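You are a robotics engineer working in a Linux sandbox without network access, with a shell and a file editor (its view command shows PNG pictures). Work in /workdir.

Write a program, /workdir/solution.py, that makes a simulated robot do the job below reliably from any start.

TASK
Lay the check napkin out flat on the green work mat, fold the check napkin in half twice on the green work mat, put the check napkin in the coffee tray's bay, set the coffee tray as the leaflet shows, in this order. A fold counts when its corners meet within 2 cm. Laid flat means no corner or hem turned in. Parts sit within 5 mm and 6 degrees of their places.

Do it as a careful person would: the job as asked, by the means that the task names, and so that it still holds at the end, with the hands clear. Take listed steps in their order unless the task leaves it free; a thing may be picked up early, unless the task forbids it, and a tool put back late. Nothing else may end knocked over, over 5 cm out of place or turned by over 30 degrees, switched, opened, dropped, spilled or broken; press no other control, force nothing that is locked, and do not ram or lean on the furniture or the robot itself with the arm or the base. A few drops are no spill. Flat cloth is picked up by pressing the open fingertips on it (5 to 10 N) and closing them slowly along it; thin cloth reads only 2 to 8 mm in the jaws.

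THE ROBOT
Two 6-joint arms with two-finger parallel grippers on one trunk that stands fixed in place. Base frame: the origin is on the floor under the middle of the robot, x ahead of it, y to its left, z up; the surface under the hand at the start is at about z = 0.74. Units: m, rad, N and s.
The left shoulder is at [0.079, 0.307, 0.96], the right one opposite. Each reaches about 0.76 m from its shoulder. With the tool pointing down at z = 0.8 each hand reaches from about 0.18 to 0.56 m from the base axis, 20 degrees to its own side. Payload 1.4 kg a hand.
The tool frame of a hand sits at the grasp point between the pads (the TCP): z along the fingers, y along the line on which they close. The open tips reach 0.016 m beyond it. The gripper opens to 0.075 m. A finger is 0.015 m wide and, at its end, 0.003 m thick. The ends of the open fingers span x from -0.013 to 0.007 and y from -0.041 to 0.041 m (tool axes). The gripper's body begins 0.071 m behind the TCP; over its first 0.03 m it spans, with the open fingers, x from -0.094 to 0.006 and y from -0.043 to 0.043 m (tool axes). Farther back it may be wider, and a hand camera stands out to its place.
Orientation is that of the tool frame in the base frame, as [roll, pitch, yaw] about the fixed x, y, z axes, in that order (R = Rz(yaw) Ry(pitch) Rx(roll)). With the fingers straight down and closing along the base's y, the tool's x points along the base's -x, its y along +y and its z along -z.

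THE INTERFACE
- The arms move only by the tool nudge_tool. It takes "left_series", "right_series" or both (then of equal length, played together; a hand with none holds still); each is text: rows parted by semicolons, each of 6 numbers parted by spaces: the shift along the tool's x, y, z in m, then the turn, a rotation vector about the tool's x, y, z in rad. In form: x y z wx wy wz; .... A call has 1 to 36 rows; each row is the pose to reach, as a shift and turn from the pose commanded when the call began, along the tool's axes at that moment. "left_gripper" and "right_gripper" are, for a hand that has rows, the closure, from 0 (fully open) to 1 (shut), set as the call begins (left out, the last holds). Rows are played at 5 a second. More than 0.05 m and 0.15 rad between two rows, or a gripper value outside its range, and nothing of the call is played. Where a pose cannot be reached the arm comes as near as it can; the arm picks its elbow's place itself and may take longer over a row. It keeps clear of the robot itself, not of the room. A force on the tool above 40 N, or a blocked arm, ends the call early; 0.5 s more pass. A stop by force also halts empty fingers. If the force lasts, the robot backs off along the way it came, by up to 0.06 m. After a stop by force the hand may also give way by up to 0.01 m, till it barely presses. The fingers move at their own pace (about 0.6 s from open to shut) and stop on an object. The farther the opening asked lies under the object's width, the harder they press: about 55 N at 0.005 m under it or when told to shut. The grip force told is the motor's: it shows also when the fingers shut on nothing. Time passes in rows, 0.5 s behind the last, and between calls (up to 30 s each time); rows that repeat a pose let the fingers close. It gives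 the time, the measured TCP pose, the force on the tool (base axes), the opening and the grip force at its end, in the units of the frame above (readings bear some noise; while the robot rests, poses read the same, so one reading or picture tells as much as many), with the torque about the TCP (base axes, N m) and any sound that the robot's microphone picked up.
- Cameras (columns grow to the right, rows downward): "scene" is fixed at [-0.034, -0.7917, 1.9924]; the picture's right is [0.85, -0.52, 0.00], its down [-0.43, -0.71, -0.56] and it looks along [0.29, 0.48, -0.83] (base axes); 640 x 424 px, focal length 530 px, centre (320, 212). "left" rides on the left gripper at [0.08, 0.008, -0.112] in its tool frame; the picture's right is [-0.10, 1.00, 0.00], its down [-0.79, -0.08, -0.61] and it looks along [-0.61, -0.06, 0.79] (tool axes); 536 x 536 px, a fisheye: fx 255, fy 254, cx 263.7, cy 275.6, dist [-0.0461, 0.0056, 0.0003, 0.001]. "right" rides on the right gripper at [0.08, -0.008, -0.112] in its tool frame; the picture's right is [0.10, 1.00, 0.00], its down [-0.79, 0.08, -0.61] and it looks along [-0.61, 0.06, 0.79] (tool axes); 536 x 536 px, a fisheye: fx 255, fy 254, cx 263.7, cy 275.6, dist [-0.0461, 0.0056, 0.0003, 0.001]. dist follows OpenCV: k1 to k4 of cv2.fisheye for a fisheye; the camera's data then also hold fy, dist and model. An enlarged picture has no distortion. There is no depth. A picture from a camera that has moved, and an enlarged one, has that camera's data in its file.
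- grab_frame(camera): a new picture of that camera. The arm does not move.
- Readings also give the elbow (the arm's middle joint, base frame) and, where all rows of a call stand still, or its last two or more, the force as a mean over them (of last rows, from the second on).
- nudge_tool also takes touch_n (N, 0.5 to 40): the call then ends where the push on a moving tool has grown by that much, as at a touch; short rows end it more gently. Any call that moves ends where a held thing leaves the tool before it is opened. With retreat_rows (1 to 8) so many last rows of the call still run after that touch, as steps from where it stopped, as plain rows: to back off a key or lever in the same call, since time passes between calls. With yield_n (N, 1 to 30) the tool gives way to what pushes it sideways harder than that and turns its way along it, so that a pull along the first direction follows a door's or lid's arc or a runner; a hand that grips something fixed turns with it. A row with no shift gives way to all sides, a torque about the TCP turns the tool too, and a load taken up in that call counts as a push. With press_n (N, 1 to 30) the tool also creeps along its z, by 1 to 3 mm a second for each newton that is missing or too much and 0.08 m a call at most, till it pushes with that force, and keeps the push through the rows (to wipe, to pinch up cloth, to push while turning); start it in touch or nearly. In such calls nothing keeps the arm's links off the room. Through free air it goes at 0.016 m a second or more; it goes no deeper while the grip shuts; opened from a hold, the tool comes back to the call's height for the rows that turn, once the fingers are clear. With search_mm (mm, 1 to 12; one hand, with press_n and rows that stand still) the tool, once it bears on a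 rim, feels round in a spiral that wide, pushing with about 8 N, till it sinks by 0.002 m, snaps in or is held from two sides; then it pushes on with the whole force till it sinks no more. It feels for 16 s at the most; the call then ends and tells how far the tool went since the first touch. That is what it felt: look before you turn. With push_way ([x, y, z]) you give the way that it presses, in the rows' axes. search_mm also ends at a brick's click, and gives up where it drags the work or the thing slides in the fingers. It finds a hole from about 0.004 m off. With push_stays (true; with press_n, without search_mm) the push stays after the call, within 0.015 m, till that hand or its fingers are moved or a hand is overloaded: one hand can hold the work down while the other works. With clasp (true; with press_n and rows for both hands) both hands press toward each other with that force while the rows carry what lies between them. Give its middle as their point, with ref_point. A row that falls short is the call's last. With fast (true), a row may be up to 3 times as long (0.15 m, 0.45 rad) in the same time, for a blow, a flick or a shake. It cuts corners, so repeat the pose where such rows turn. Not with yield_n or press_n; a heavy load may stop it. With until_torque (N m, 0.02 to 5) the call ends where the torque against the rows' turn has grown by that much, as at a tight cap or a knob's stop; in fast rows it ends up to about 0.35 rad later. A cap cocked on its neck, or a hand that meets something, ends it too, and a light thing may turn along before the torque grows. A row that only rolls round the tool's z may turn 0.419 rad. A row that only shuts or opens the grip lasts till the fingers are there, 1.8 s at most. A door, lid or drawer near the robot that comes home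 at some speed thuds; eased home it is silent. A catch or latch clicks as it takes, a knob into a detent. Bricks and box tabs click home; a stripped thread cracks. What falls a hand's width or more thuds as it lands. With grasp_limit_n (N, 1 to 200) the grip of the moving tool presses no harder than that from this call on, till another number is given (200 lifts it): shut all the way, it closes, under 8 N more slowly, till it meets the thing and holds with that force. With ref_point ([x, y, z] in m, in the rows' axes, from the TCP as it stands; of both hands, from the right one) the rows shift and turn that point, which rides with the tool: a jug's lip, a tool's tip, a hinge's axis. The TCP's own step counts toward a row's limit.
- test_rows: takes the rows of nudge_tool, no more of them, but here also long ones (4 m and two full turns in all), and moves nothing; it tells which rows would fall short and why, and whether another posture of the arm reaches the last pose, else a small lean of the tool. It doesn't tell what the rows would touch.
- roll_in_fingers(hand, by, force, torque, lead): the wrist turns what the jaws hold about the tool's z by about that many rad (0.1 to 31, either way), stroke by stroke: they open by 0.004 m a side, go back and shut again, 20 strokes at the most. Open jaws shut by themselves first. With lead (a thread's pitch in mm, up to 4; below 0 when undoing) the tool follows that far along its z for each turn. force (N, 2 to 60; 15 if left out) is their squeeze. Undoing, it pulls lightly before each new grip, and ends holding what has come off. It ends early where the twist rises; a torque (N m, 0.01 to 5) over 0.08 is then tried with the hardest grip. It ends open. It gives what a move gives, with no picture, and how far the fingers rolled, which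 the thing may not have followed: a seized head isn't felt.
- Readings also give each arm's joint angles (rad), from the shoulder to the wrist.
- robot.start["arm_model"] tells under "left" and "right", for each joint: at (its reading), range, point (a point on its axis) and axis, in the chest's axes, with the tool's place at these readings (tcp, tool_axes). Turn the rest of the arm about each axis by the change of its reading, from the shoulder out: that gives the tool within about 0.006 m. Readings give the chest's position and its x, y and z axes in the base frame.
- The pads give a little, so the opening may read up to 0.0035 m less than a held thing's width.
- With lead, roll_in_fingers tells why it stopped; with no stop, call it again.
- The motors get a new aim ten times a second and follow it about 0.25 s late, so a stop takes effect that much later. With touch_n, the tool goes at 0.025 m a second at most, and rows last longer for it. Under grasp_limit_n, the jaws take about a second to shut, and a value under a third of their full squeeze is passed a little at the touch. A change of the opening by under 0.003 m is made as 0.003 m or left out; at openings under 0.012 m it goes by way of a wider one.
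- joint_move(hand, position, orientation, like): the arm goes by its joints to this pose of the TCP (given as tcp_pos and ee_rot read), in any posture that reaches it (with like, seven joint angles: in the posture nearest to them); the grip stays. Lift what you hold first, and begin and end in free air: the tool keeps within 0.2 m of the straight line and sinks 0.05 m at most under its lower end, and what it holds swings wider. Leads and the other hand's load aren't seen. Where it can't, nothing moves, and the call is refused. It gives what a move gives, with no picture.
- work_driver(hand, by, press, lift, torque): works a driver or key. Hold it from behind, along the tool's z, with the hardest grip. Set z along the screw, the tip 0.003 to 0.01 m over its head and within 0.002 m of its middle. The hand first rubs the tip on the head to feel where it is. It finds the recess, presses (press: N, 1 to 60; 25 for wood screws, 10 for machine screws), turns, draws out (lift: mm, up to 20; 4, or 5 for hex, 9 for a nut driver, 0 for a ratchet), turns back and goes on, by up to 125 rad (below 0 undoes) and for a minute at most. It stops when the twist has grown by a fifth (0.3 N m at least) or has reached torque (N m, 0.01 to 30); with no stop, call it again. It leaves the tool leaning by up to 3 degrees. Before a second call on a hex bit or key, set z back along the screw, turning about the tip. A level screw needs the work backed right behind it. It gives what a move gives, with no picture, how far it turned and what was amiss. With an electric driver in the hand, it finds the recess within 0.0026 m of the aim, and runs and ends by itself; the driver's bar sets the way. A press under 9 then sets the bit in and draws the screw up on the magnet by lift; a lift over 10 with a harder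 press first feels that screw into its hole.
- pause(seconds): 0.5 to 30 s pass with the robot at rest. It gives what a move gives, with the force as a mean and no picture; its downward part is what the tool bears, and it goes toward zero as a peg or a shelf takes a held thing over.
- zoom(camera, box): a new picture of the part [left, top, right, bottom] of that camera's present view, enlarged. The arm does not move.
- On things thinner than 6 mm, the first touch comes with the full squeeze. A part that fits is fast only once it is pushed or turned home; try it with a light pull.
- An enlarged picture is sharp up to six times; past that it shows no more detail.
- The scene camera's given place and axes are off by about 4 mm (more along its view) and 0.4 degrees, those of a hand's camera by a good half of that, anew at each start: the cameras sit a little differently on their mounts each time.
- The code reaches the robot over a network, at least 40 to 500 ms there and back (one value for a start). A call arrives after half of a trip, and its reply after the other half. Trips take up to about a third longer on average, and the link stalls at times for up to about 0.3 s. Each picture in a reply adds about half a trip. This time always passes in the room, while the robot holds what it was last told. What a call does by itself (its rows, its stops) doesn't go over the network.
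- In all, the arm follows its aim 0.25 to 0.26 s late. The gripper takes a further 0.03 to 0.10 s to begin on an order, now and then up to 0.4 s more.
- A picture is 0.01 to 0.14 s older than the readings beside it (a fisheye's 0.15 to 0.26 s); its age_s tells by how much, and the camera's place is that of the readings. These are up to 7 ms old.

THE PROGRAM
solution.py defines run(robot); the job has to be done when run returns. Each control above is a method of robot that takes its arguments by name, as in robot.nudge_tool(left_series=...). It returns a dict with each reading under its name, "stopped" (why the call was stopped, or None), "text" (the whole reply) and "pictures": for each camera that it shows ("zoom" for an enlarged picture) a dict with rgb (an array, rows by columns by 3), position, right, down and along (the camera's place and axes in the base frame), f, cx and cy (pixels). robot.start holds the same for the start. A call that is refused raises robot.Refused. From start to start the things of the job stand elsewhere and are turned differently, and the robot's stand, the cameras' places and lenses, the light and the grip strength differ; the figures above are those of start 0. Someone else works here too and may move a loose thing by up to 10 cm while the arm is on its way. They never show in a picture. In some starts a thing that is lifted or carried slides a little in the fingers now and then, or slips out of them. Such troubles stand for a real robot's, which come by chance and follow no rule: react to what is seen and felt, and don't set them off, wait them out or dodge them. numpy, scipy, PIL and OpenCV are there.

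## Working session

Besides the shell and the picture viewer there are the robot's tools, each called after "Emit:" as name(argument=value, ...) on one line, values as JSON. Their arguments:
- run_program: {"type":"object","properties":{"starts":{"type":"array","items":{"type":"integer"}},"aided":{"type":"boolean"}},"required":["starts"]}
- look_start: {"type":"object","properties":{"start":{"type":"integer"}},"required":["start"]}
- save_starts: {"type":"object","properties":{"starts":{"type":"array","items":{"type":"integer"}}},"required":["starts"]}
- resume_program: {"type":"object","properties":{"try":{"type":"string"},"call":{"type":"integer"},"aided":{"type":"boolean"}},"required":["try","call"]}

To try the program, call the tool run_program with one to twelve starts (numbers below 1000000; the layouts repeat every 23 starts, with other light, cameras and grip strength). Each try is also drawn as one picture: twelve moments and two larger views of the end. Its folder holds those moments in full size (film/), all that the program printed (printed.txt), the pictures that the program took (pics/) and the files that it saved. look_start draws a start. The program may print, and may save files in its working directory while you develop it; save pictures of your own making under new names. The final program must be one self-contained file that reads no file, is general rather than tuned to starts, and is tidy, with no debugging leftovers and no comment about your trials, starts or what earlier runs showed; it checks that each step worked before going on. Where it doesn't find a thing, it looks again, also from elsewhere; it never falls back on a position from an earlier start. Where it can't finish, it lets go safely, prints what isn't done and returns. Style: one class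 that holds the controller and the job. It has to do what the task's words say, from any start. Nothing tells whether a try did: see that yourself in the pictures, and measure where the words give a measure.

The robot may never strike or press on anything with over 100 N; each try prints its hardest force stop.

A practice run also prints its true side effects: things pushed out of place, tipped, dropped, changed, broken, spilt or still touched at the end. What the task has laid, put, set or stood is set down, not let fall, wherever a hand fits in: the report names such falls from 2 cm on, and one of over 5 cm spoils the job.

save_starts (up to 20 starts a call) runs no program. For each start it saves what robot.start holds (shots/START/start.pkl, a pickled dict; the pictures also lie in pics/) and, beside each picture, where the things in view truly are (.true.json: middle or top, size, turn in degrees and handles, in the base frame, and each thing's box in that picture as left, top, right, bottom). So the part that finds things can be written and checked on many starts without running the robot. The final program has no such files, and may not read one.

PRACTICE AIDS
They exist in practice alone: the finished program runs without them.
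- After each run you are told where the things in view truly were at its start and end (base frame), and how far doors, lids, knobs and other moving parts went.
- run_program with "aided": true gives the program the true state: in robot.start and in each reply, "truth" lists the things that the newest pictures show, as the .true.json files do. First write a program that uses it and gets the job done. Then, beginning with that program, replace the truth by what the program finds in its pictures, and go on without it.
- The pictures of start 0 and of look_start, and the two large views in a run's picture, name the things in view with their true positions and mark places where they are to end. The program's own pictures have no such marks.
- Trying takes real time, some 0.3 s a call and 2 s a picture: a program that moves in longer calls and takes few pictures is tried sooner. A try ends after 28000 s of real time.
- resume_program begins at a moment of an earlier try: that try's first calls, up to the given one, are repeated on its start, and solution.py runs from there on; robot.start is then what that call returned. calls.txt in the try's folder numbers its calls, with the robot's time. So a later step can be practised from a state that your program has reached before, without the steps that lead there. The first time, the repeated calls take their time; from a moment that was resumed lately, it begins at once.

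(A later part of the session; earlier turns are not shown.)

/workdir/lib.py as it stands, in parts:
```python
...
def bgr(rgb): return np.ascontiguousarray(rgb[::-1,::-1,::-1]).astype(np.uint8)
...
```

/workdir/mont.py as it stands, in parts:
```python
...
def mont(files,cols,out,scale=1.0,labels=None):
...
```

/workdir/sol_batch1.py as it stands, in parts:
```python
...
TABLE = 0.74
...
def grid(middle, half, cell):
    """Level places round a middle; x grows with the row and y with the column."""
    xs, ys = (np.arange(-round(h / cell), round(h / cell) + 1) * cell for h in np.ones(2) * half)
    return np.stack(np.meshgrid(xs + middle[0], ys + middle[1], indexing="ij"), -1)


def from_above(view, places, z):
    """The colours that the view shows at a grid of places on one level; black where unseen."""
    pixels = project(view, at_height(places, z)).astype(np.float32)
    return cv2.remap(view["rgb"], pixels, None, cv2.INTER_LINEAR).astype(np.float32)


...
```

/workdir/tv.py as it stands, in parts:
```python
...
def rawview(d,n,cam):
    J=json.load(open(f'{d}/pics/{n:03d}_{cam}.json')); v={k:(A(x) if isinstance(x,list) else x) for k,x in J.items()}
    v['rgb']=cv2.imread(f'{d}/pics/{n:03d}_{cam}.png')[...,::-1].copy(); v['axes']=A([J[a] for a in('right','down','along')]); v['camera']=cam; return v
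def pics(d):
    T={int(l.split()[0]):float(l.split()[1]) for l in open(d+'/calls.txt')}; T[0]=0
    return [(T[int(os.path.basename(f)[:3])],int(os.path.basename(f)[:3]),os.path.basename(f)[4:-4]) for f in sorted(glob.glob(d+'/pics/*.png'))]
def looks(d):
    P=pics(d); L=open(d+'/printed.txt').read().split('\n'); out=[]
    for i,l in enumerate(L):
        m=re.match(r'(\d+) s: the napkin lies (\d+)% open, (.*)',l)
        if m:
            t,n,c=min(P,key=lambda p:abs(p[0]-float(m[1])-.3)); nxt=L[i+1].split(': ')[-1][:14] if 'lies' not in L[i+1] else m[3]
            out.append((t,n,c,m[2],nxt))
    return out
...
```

View /workdir/v/b.png

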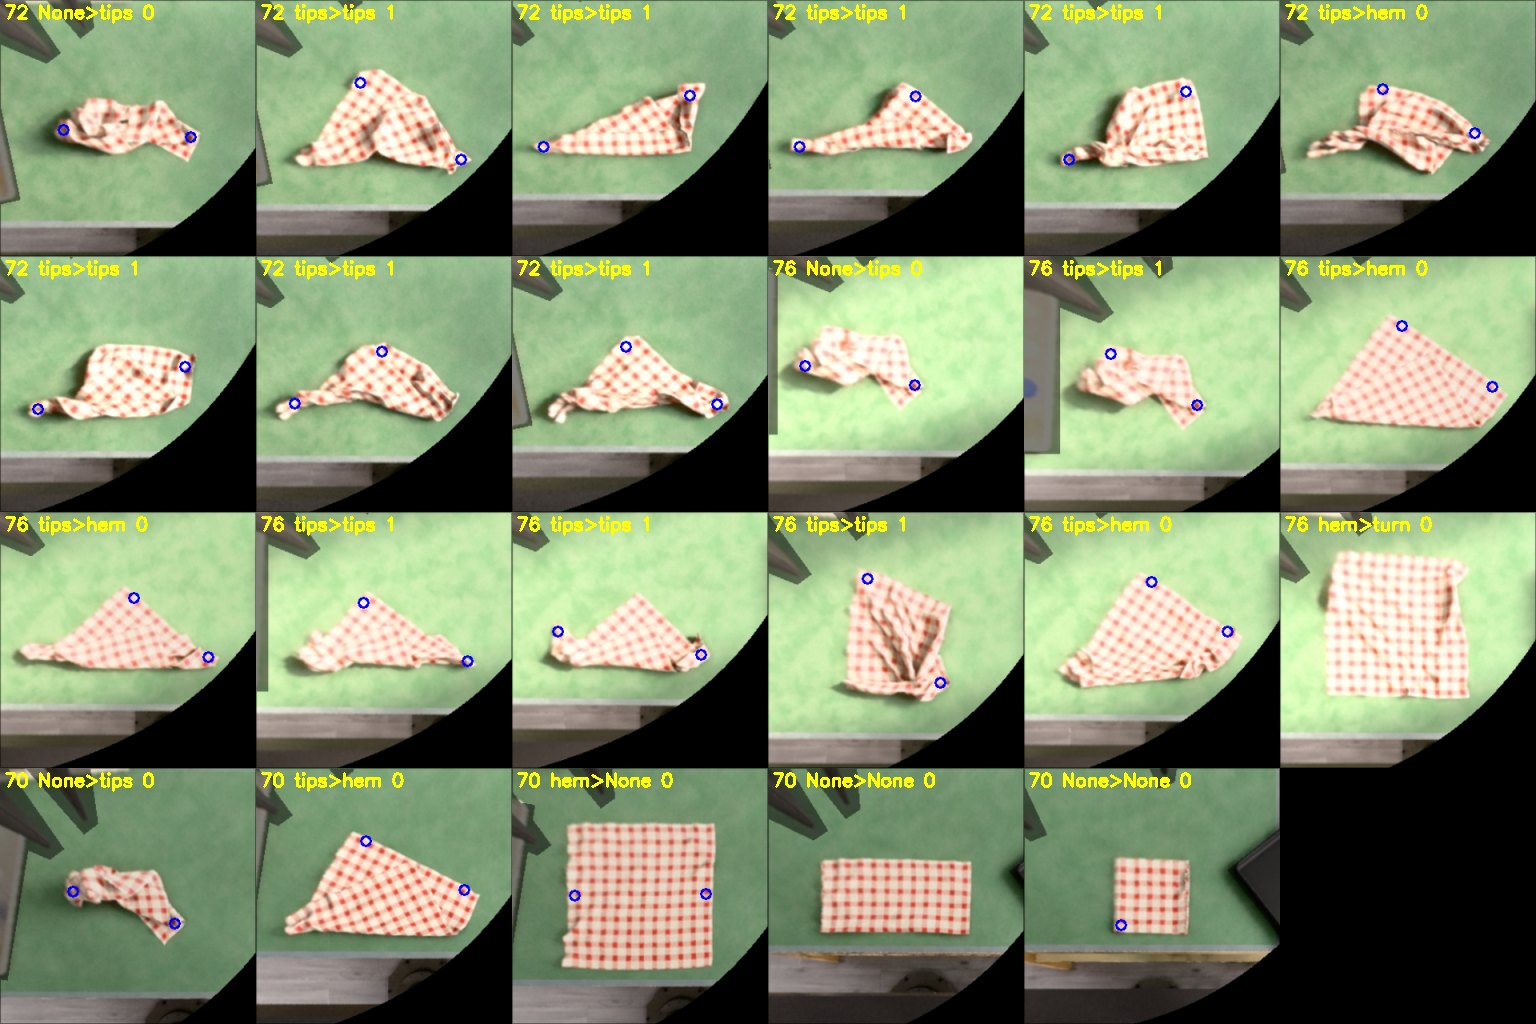

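View /workdir/v/c.png

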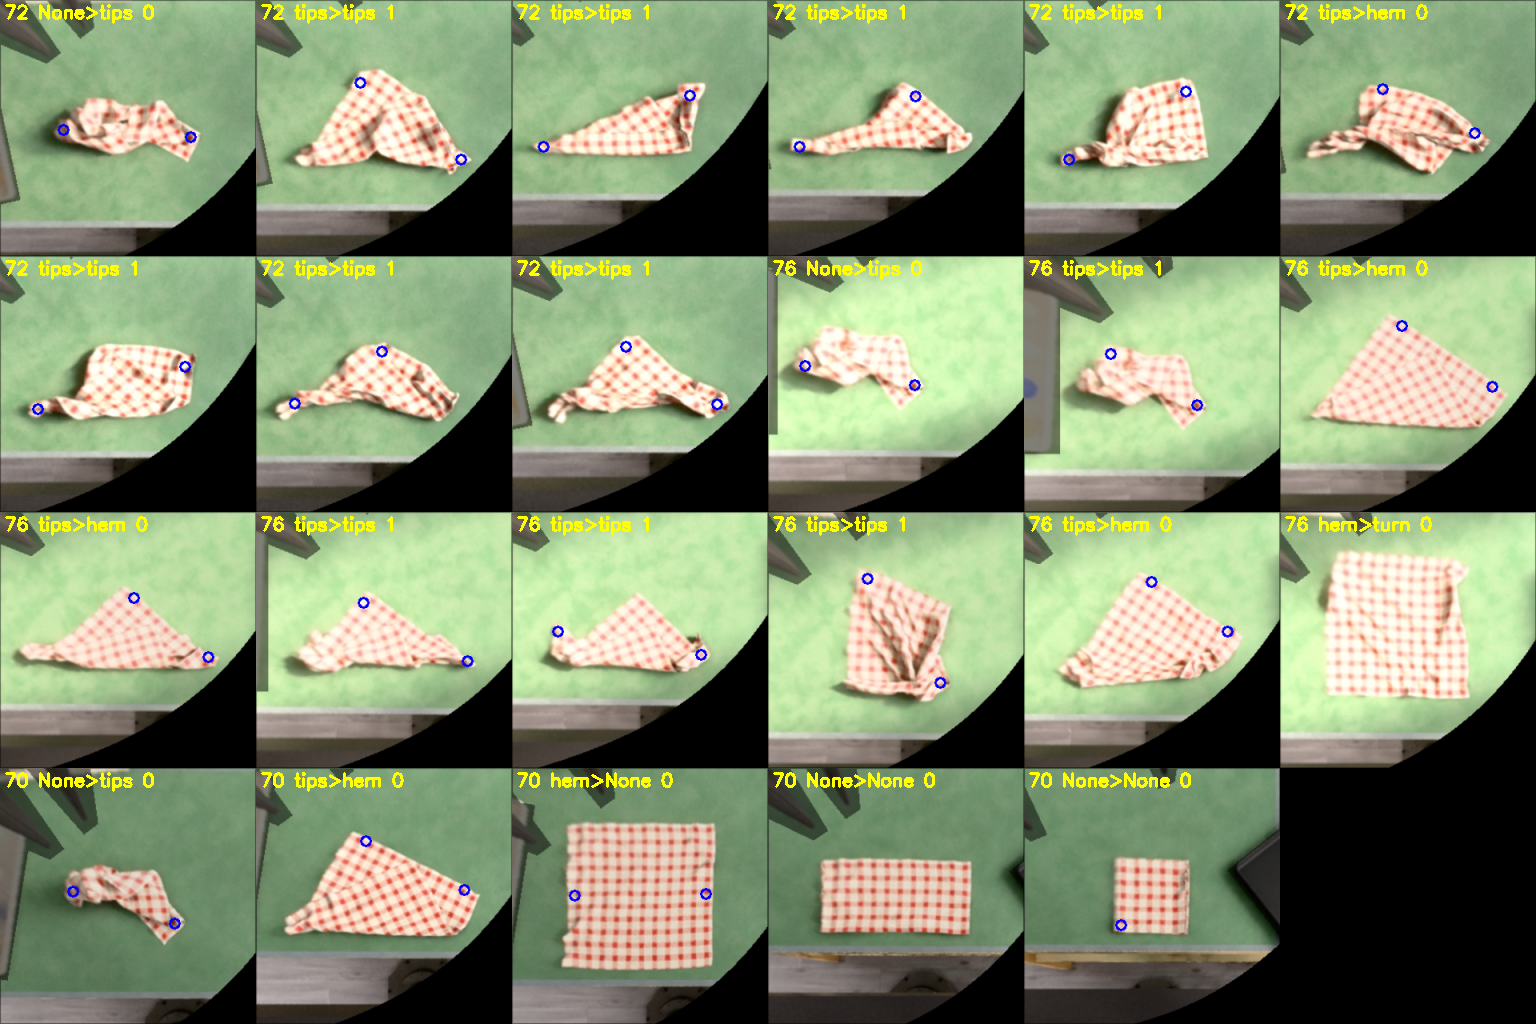

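View /workdir/v/a.png

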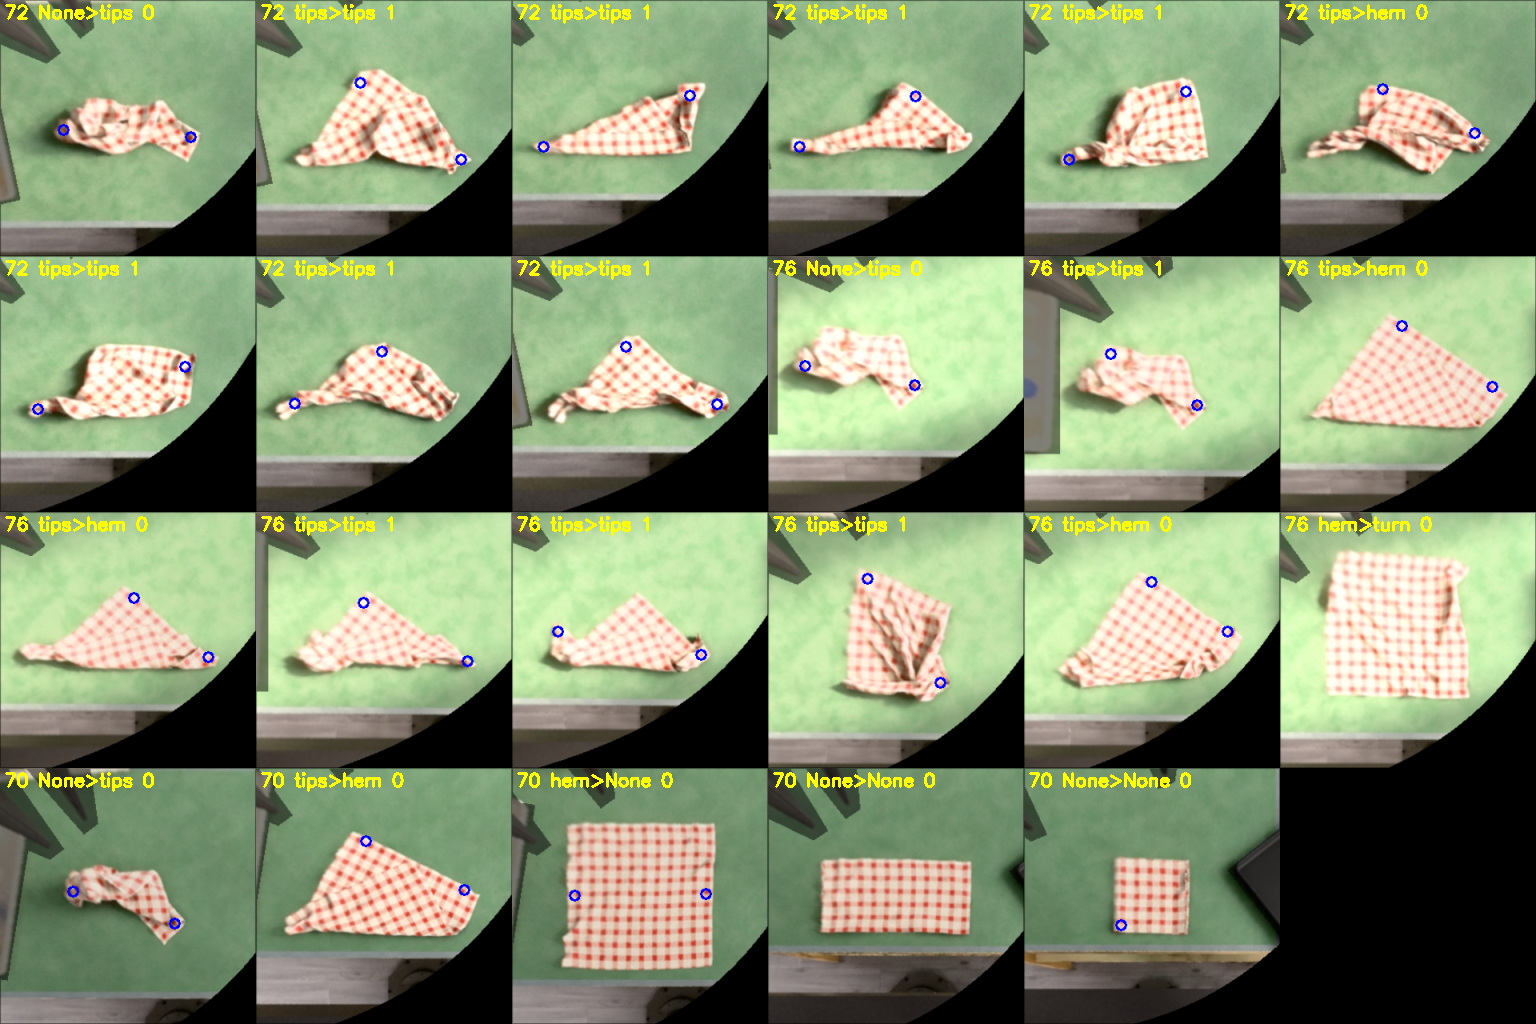

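```bash
cd /workdir; grep -c grab_frame runs/117_start102/calls.txt; ls runs/117_start102/pics/*.png | wc -l; python3 - <<'EOF'
s=open('tv.py').read()
i=s.index('def pics(d):'); k=s.index('def looks')
s=s[:i]+'''def pics(d):
    T=[float(l.split()[1]) for l in open(d+'/calls.txt') if 'grab_frame' in l]
    F=[os.path.basename(f) for f in sorted(glob.glob(d+'/pics/*.png'))][3:]
    return [(t,int(f[:3]),f[4:-4]) for t,f in zip(T,F)]
'''+s[k:]
open('tv.py','w').write(s)
EOF
python3 tv.py 117_start102 && cp v/a.png v/b.png && python3 tv.py 117_start107 && cp v/a.png v/c.png && python3 tv.py 117_start111 && echo ok
```

```text
126
129
ok
```

View /workdir/v/b.png

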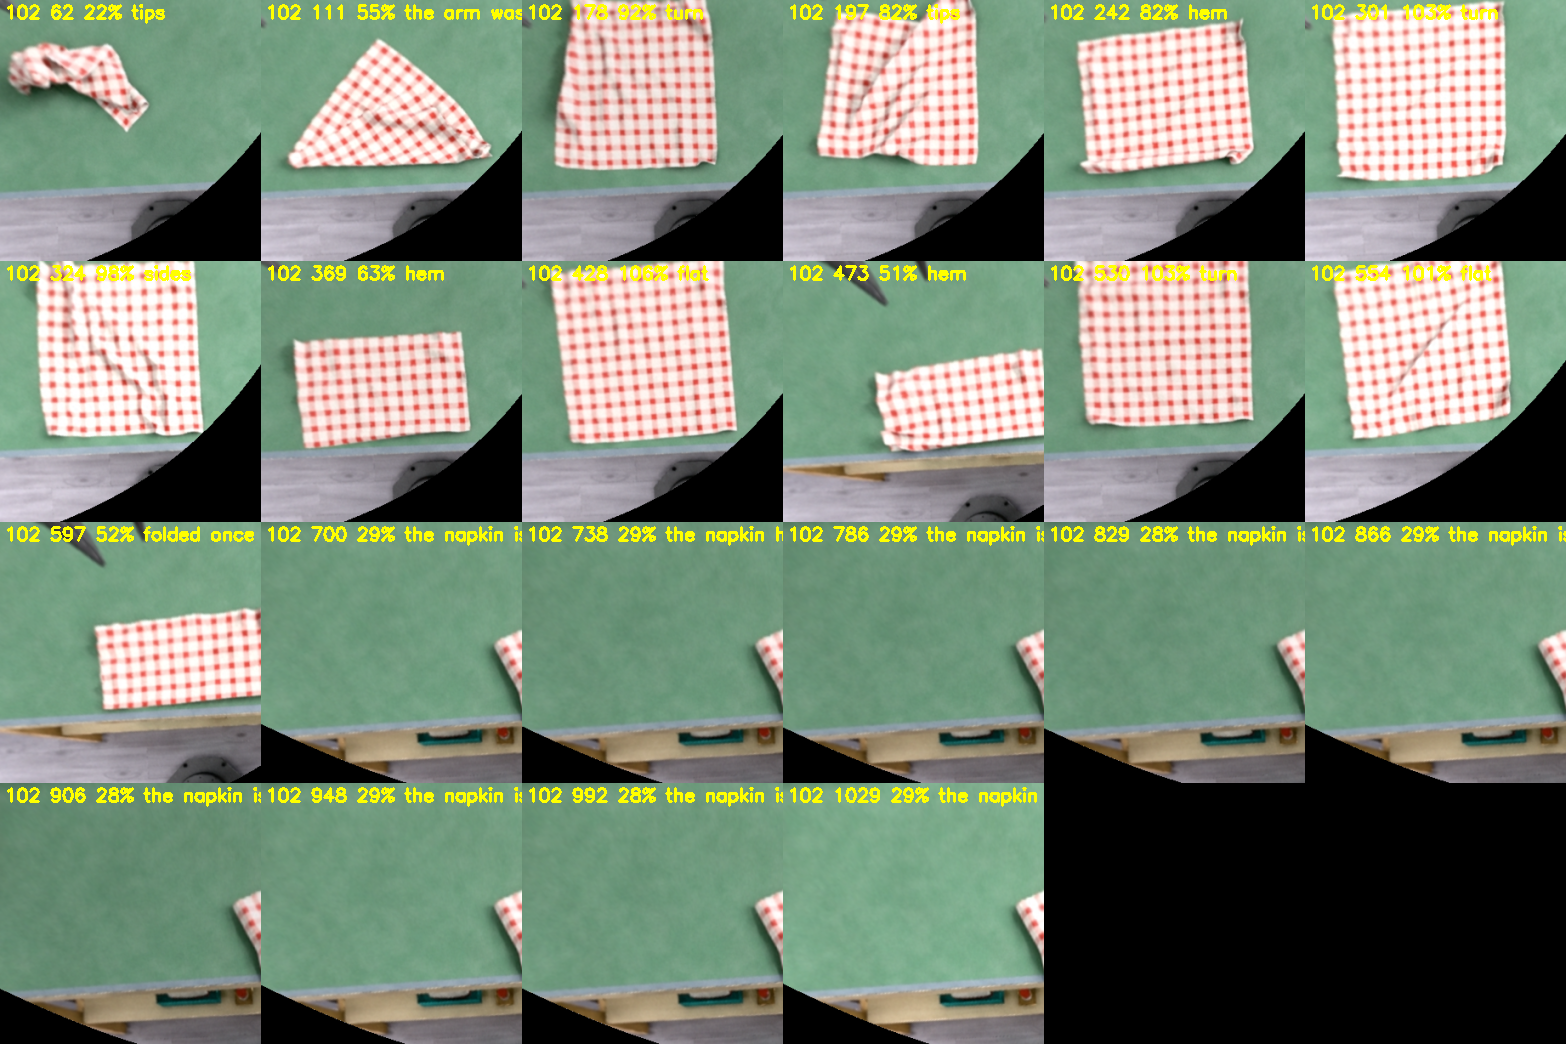

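View /workdir/v/c.png

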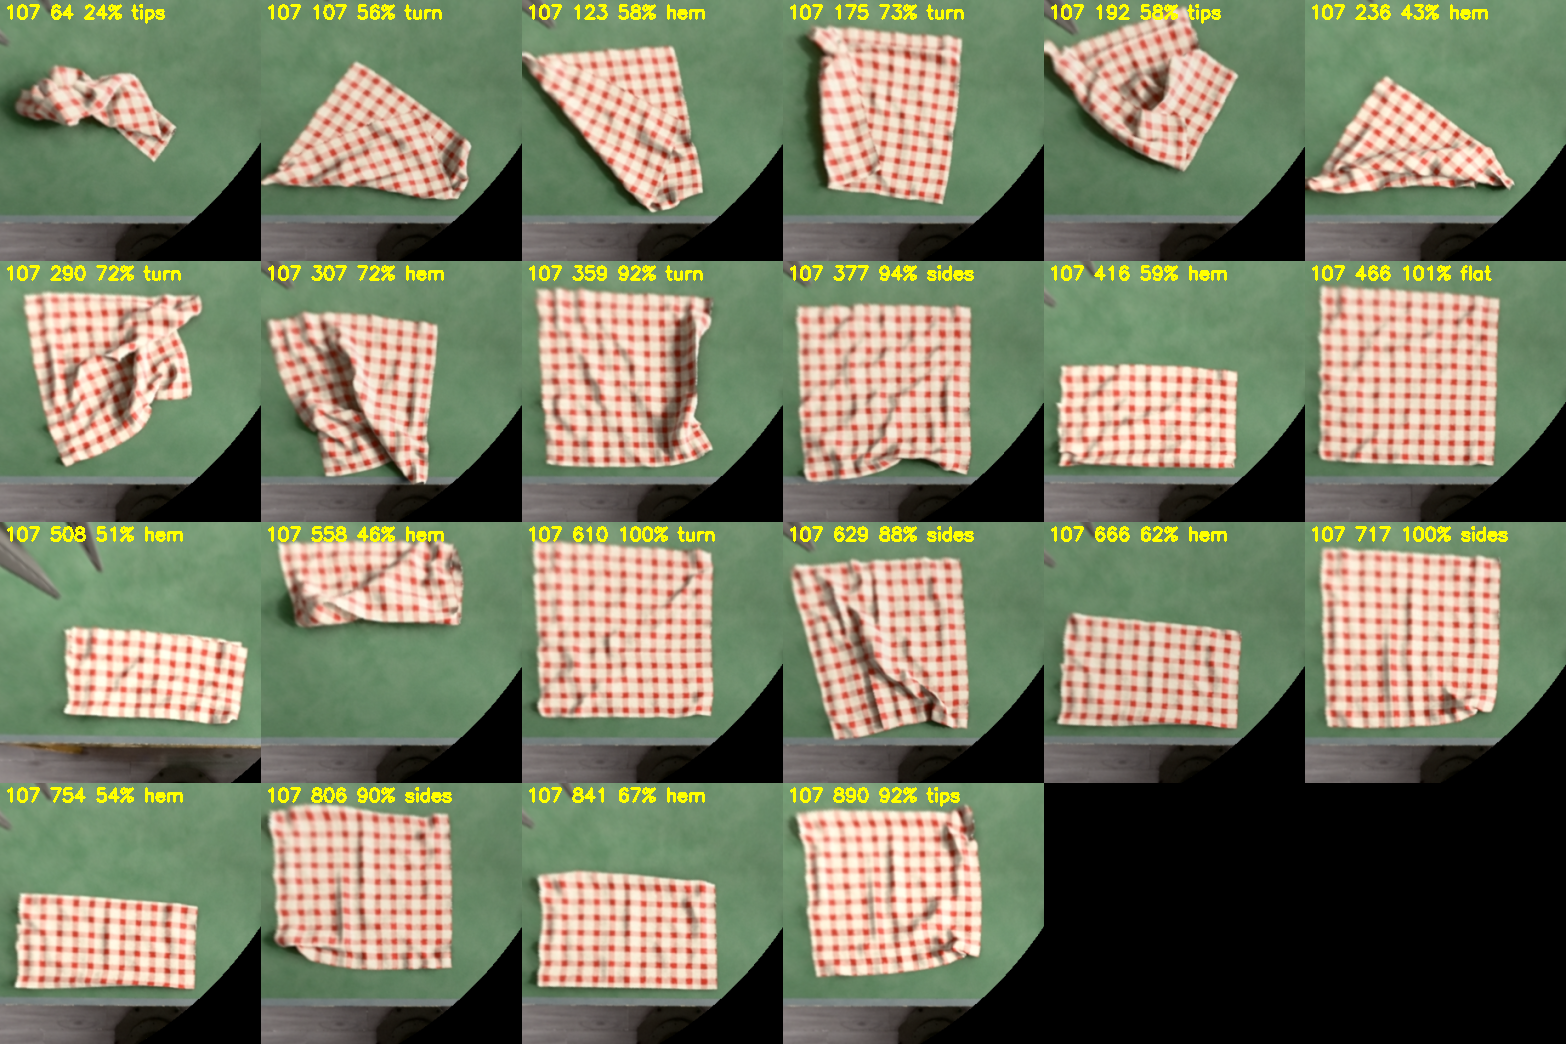

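View /workdir/v/a.png

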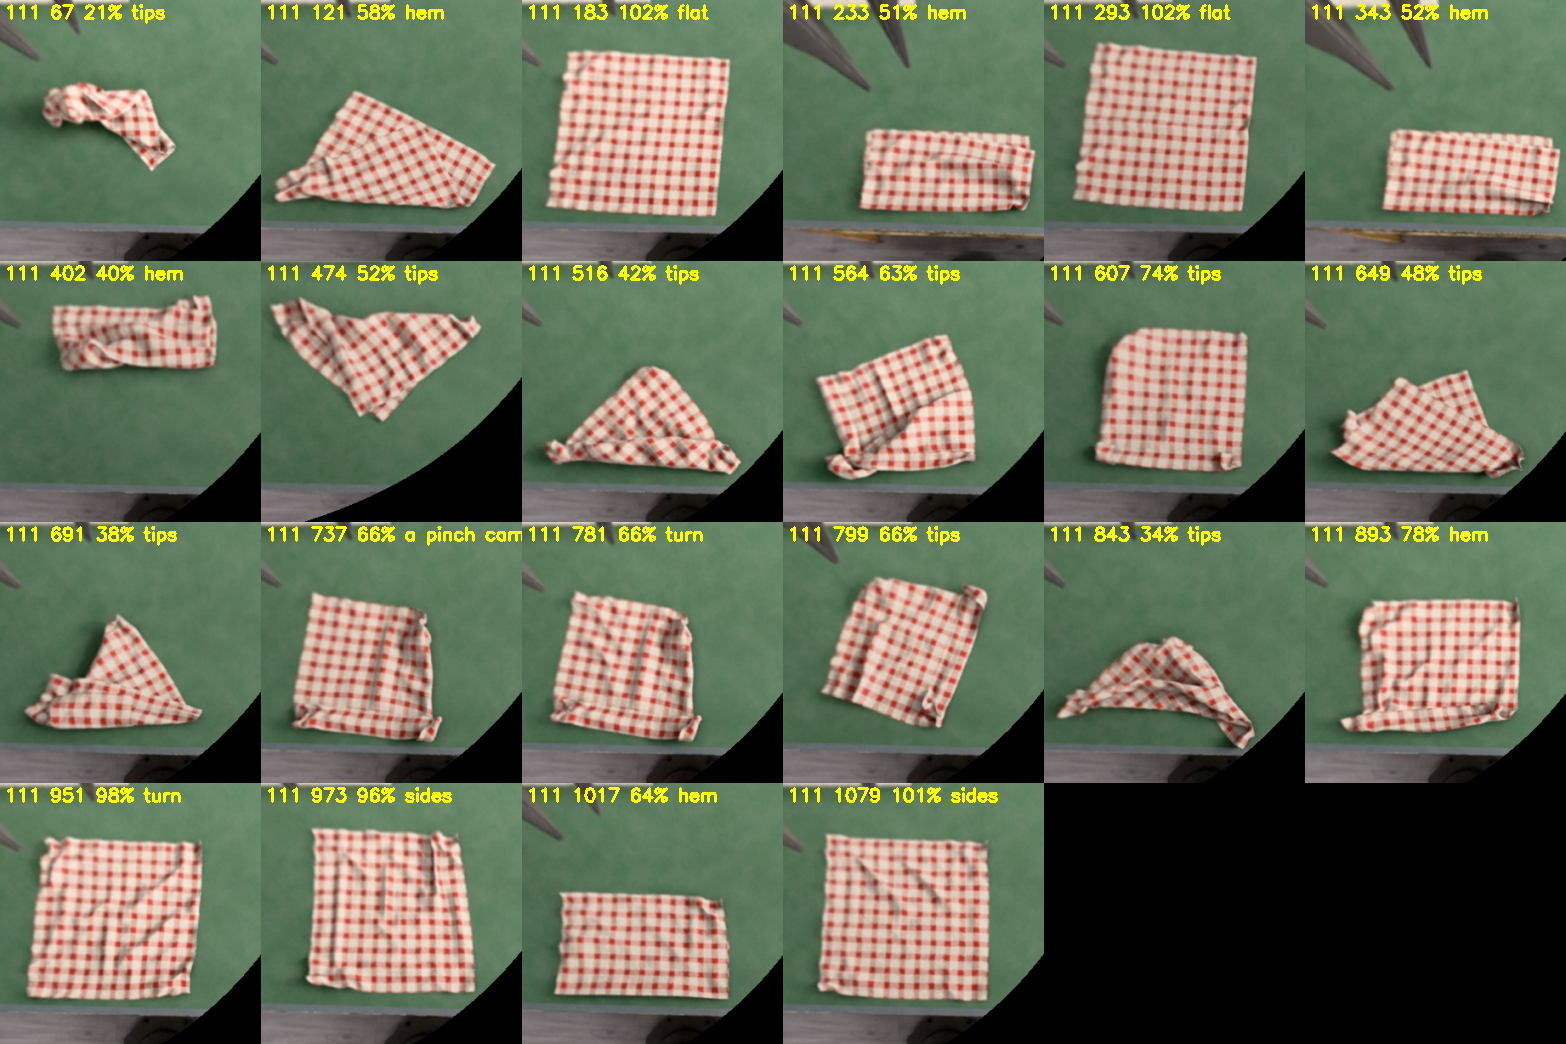

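```bash
cd /workdir; cat > rv.py <<'EOF'
import sys
from tv import *
ims=[];names=[]
for a in sys.argv[1:]:
    a,_,r=a.partition(':'); lo,hi=map(float,r.split('-')); d='runs/'+a
    for t,n,c in pics(d):
        if lo<=t<=hi:
            im=cv2.imread(f'{d}/pics/{n:03d}_{c}.png'); ims.append(cv2.resize(im[40:440,68:468],(310,310),interpolation=cv2.INTER_AREA)); names.append('%s %d %s'%(a[-3:],t,c))
mont(ims,5,'v/a.png',1,names)
EOF
python3 rv.py 117_start102:596-701; cp v/a.png v/b.png; python3 rv.py 117_start111:184-234 117_start111:294-344; grep -h -E '^W |^QUAD' runs/11[23]_start*/log.txt | awk '/^QUAD/{if(l)print l; l=$3" "$(NF-1)} /^W/{l=l" "$2$3}' | awk '$1>0.45 && $1<0.7' | head -60
```

```text
0.584 tips [0.0018] [0.0016]
0.516 None [0.0027]
0.586 tips [0.0018] [0.0022]
0.619 sides [0.0022] [0.0018]
0.506 None [0.0025]
0.616 tips [0.0017] [0.0019]
0.602 sides [0.0019] [0.0015]
0.520 None [0.0105]
0.586 tips [0.0017] [0.0017]
0.606 sides [0.0014] [0.002]
0.509 None [0.0087]
0.514 None [0.0023]
0.603 tips [0.0017] [0.0017]
0.524 None [0.0023]
0.590 tips [0.0017] [0.002]
0.514 None [0.0024]
0.584 tips [0.0016] [0.0018]
0.528 None [0.0023]
0.568 tips [0.0019] [0.0019]
0.511 None [0.003]
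0.577 tips [0.0018] [0.0018]
0.523 None [0.0024]
0.577 tips [0.0015] [0.0019]
0.562 sides [0.0015] [0.0015]
0.533 None [0.0084]
0.589 tips [0.002] [0.002]
0.518 None [0.0023]
0.579 tips [0.0017] [0.0017]
0.648 sides [0.0017] [0.0014]
0.535 None [0.0095]
0.463 tips [0.002,0.0026]
0.549 tips [0.002] [0.0018]
0.666 sides [0.0014] [0.0016]
0.528 None [0.0018] [0.0018]
0.531 None [0.0023]
0.602 tips [0.0019] [0.0015]
0.518 None [0.0025]
0.604 tips [0.0017] [0.0017]
0.518 None [0.003]
0.560 tips [0.0022,0.0016]
0.468 tips [0.0019,0.0014]
0.548 tips [0.0019] [0.0016]
0.654 hem
0.589 tips [0.0018] [0.0018]
0.640 sides [0.0019] [0.0016]
0.517 None [0.0022]
0.610 tips [0.002] [0.002]
0.514 None [0.0023]
0.567 tips [0.0019] [0.0019]
0.518 None [0.0024]
0.480 tips [0.0022,0.0018]
0.500 tips [0.0016] [0.0018]
0.500 tips [0.0022,0.0019]
0.531 tips [0.0016] [0.0019]
0.516 None [0.0025]
0.636 tips [0.0018,0.0018]
0.589 tips [0.0]
0.585 hem [0.0]
0.494 tips [0.0017] [0.0017]
0.515 None [0.0023]
```

View /workdir/v/b.png

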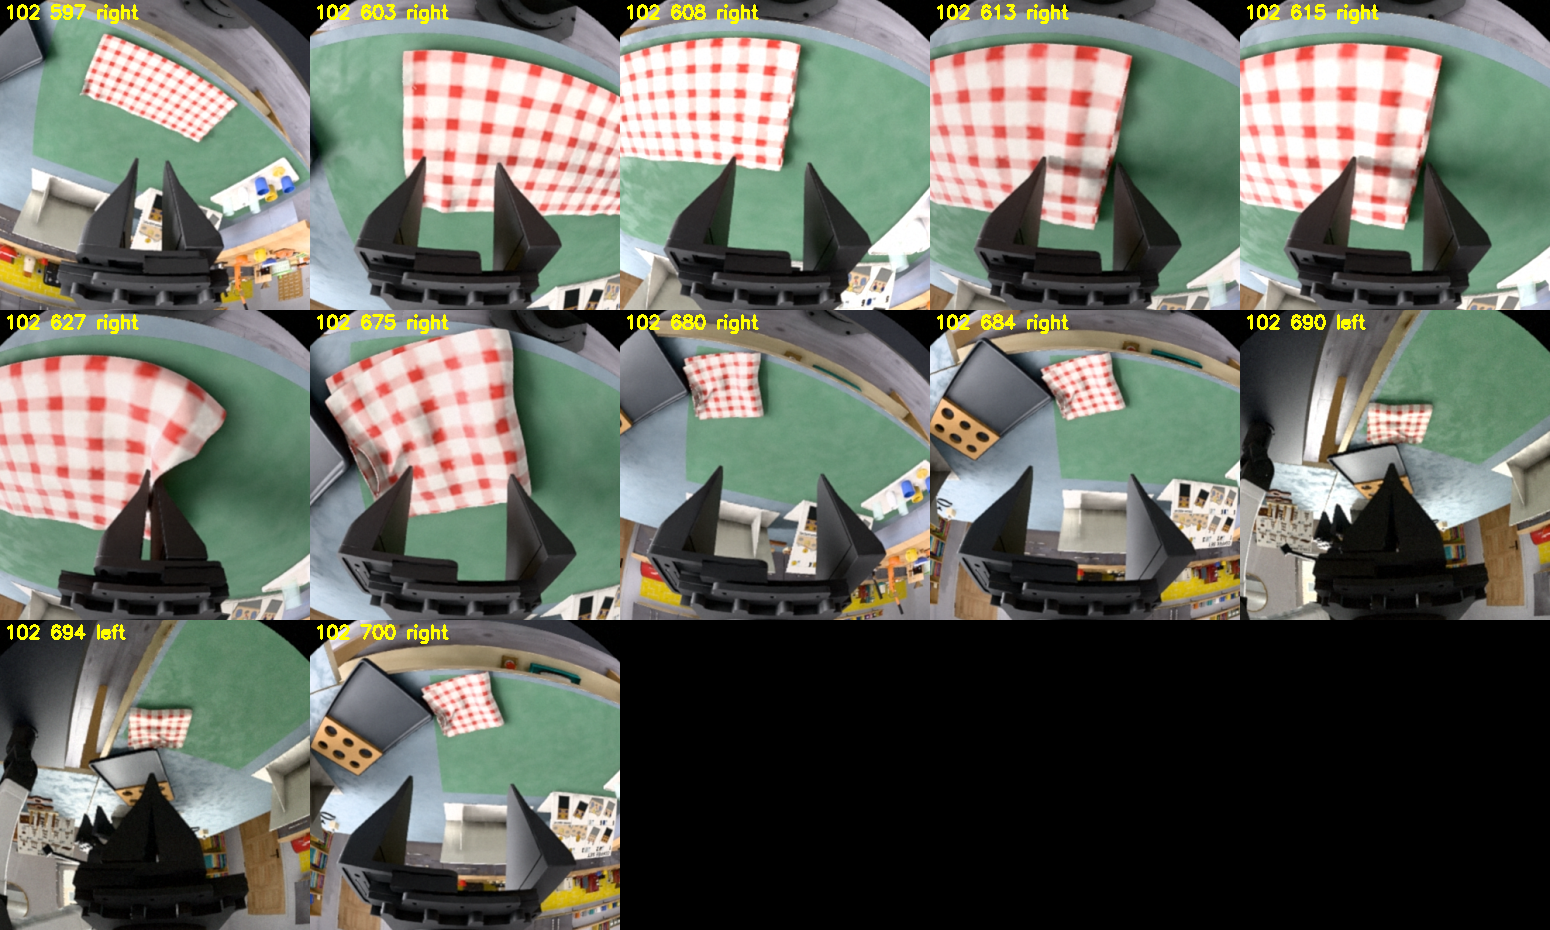

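View /workdir/v/a.png

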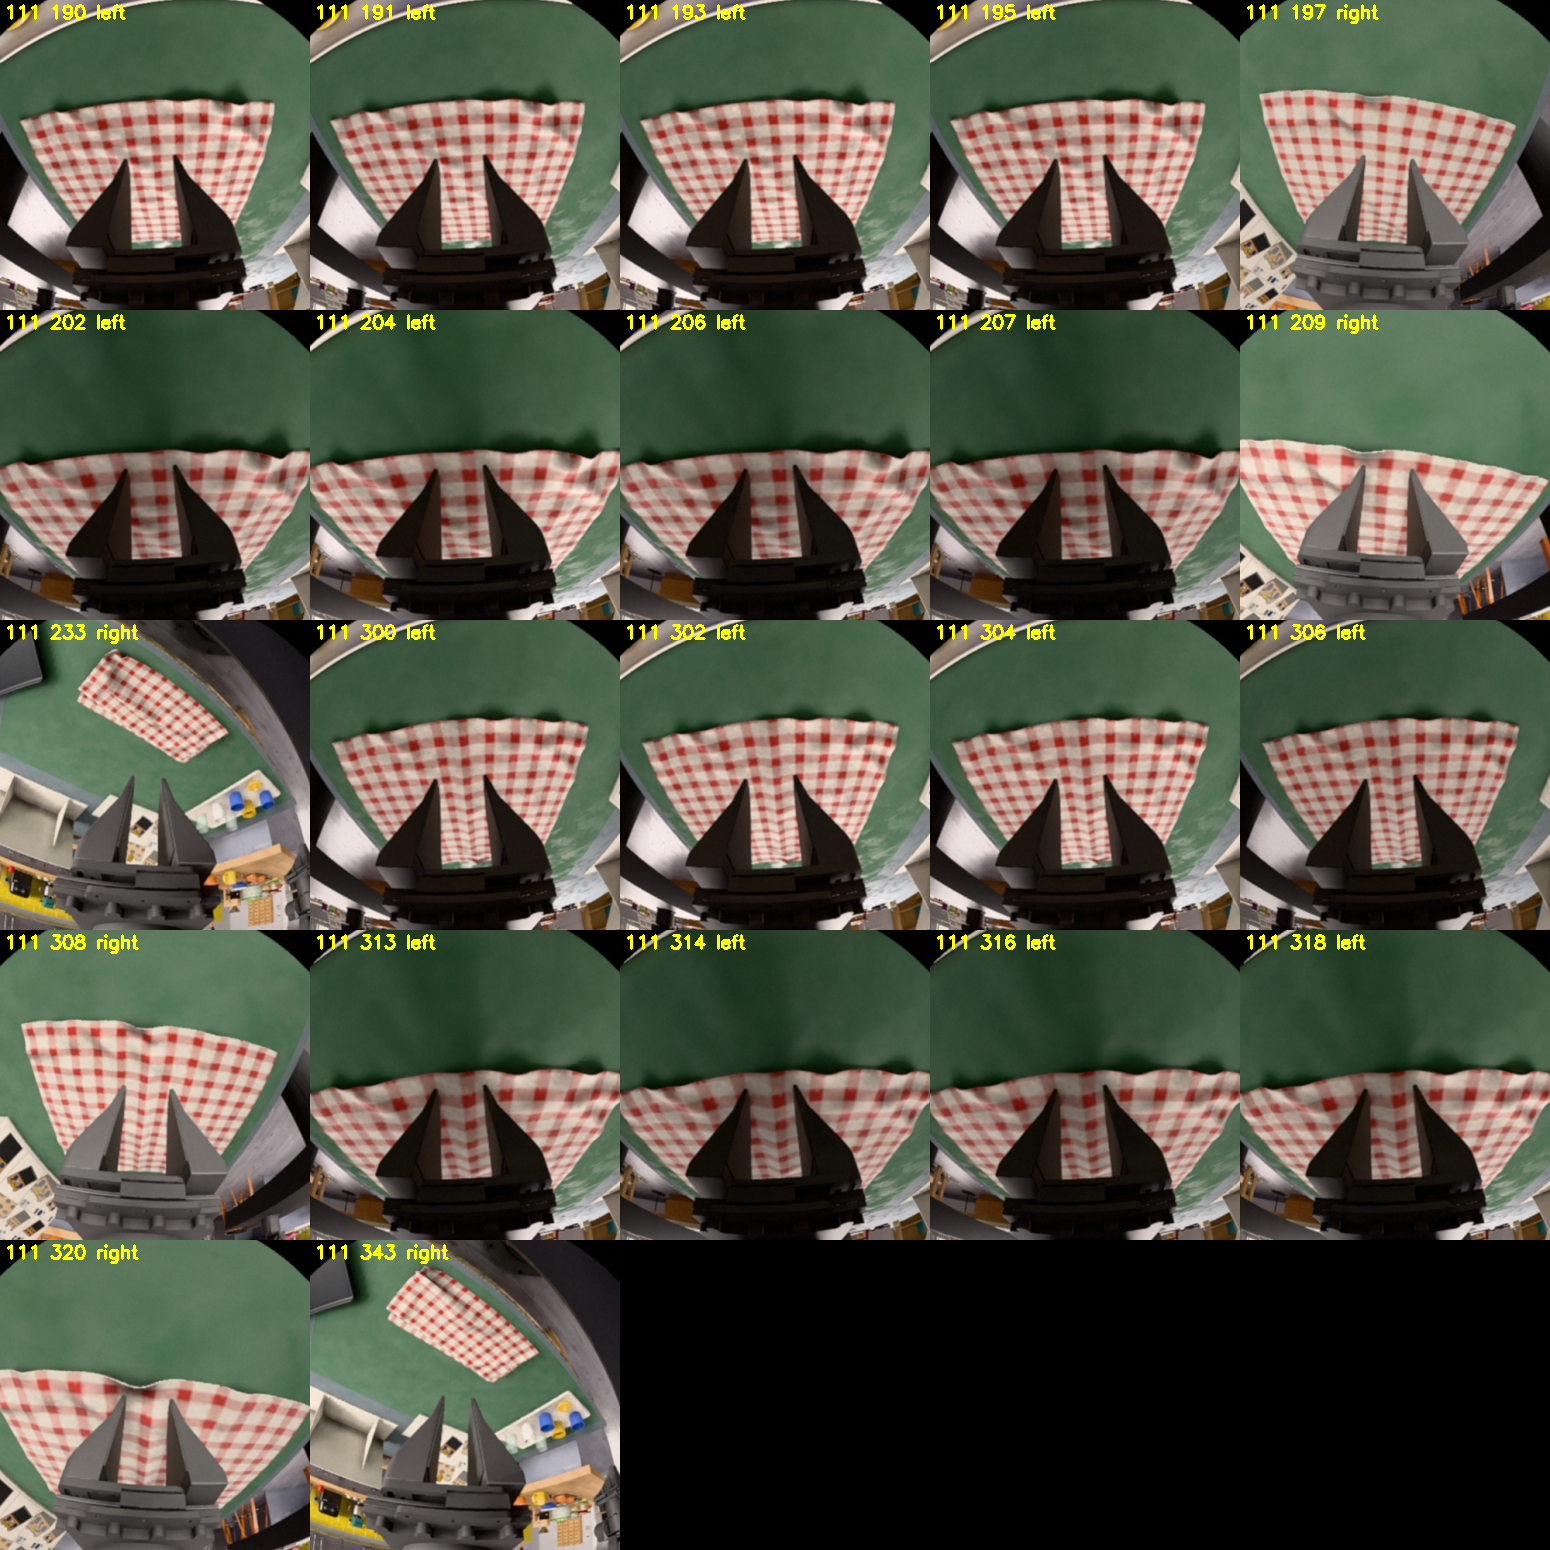

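```bash
cd /workdir; cat > t98.py <<'EOF'
from tv import *
ims=[];names=[]
for a,T in (('111',233),('111',343),('107',508),('102',473),('110',296),('109',198)):
    d='runs/117_start'+a
    t,n,c=min(pics(d),key=lambda p:abs(p[0]-T))
    v=rawview(d,n,c); pl=grid((.42,-.1),.3,.002); rgb=from_above(v,pl,TABLE); m=pl[(rgb[...,0]>1.25*rgb[...,1])&(rgb[...,0]>150)]; m=np.median(m,0)
    v['rgb']=cv2.resize(v['rgb'],None,fx=3,fy=3,interpolation=cv2.INTER_CUBIC)
    for k in('f','fy'): v[k]*=3
    for k in('cx','cy'): v[k]=v[k]*3+1
    ims.append(bgr(from_above(v,grid(m,(.115,.205),.00055),TABLE))); names.append('%s %d'%(a,t))
mont(ims,2,'v/a.png',1,names)
EOF
python3 t98.py; grep -n -B22 -A3 ' 233\.[0-9] s' runs/117_start111/calls.txt | cut -d' ' -f1,2,4 | tr '\n' ';'; ls runs/117_start111/film
```

```text
123-123 197.4 grab_frame;124-124 199.2 nudge_tool;125-125 200.8 nudge_tool;126-126 202.1 pause;127-127 202.4 grab_frame;128-128 203.9 pause;129-129 204.2 grab_frame;130-130 205.7 pause;131-131 206.0 grab_frame;132-132 207.5 pause;133-133 207.8 grab_frame;134-134 209.5 pause;135-135 209.8 grab_frame;136-136 213.1 nudge_tool;137-137 214.7 nudge_tool;138-138 215.9 nudge_tool;139-139 218.5 nudge_tool;140-140 220.9 nudge_tool;141-141 224.7 nudge_tool;142-142 225.9 nudge_tool;143-143 227.3 nudge_tool;144-144 232.0 nudge_tool;145:145 233.3 pause;146:146 233.6 grab_frame;147-147 237.9 nudge_tool;148-148 239.2 pause;149-149 239.6 grab_frame;00_0s.png
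01_35s.png
02_83s.png
03_120s.png
04_192s.png
05_266s.png
06_415s.png
07_572s.png
08_713s.png
09_835s.png
10_1031s.png
11_1159s.png
```

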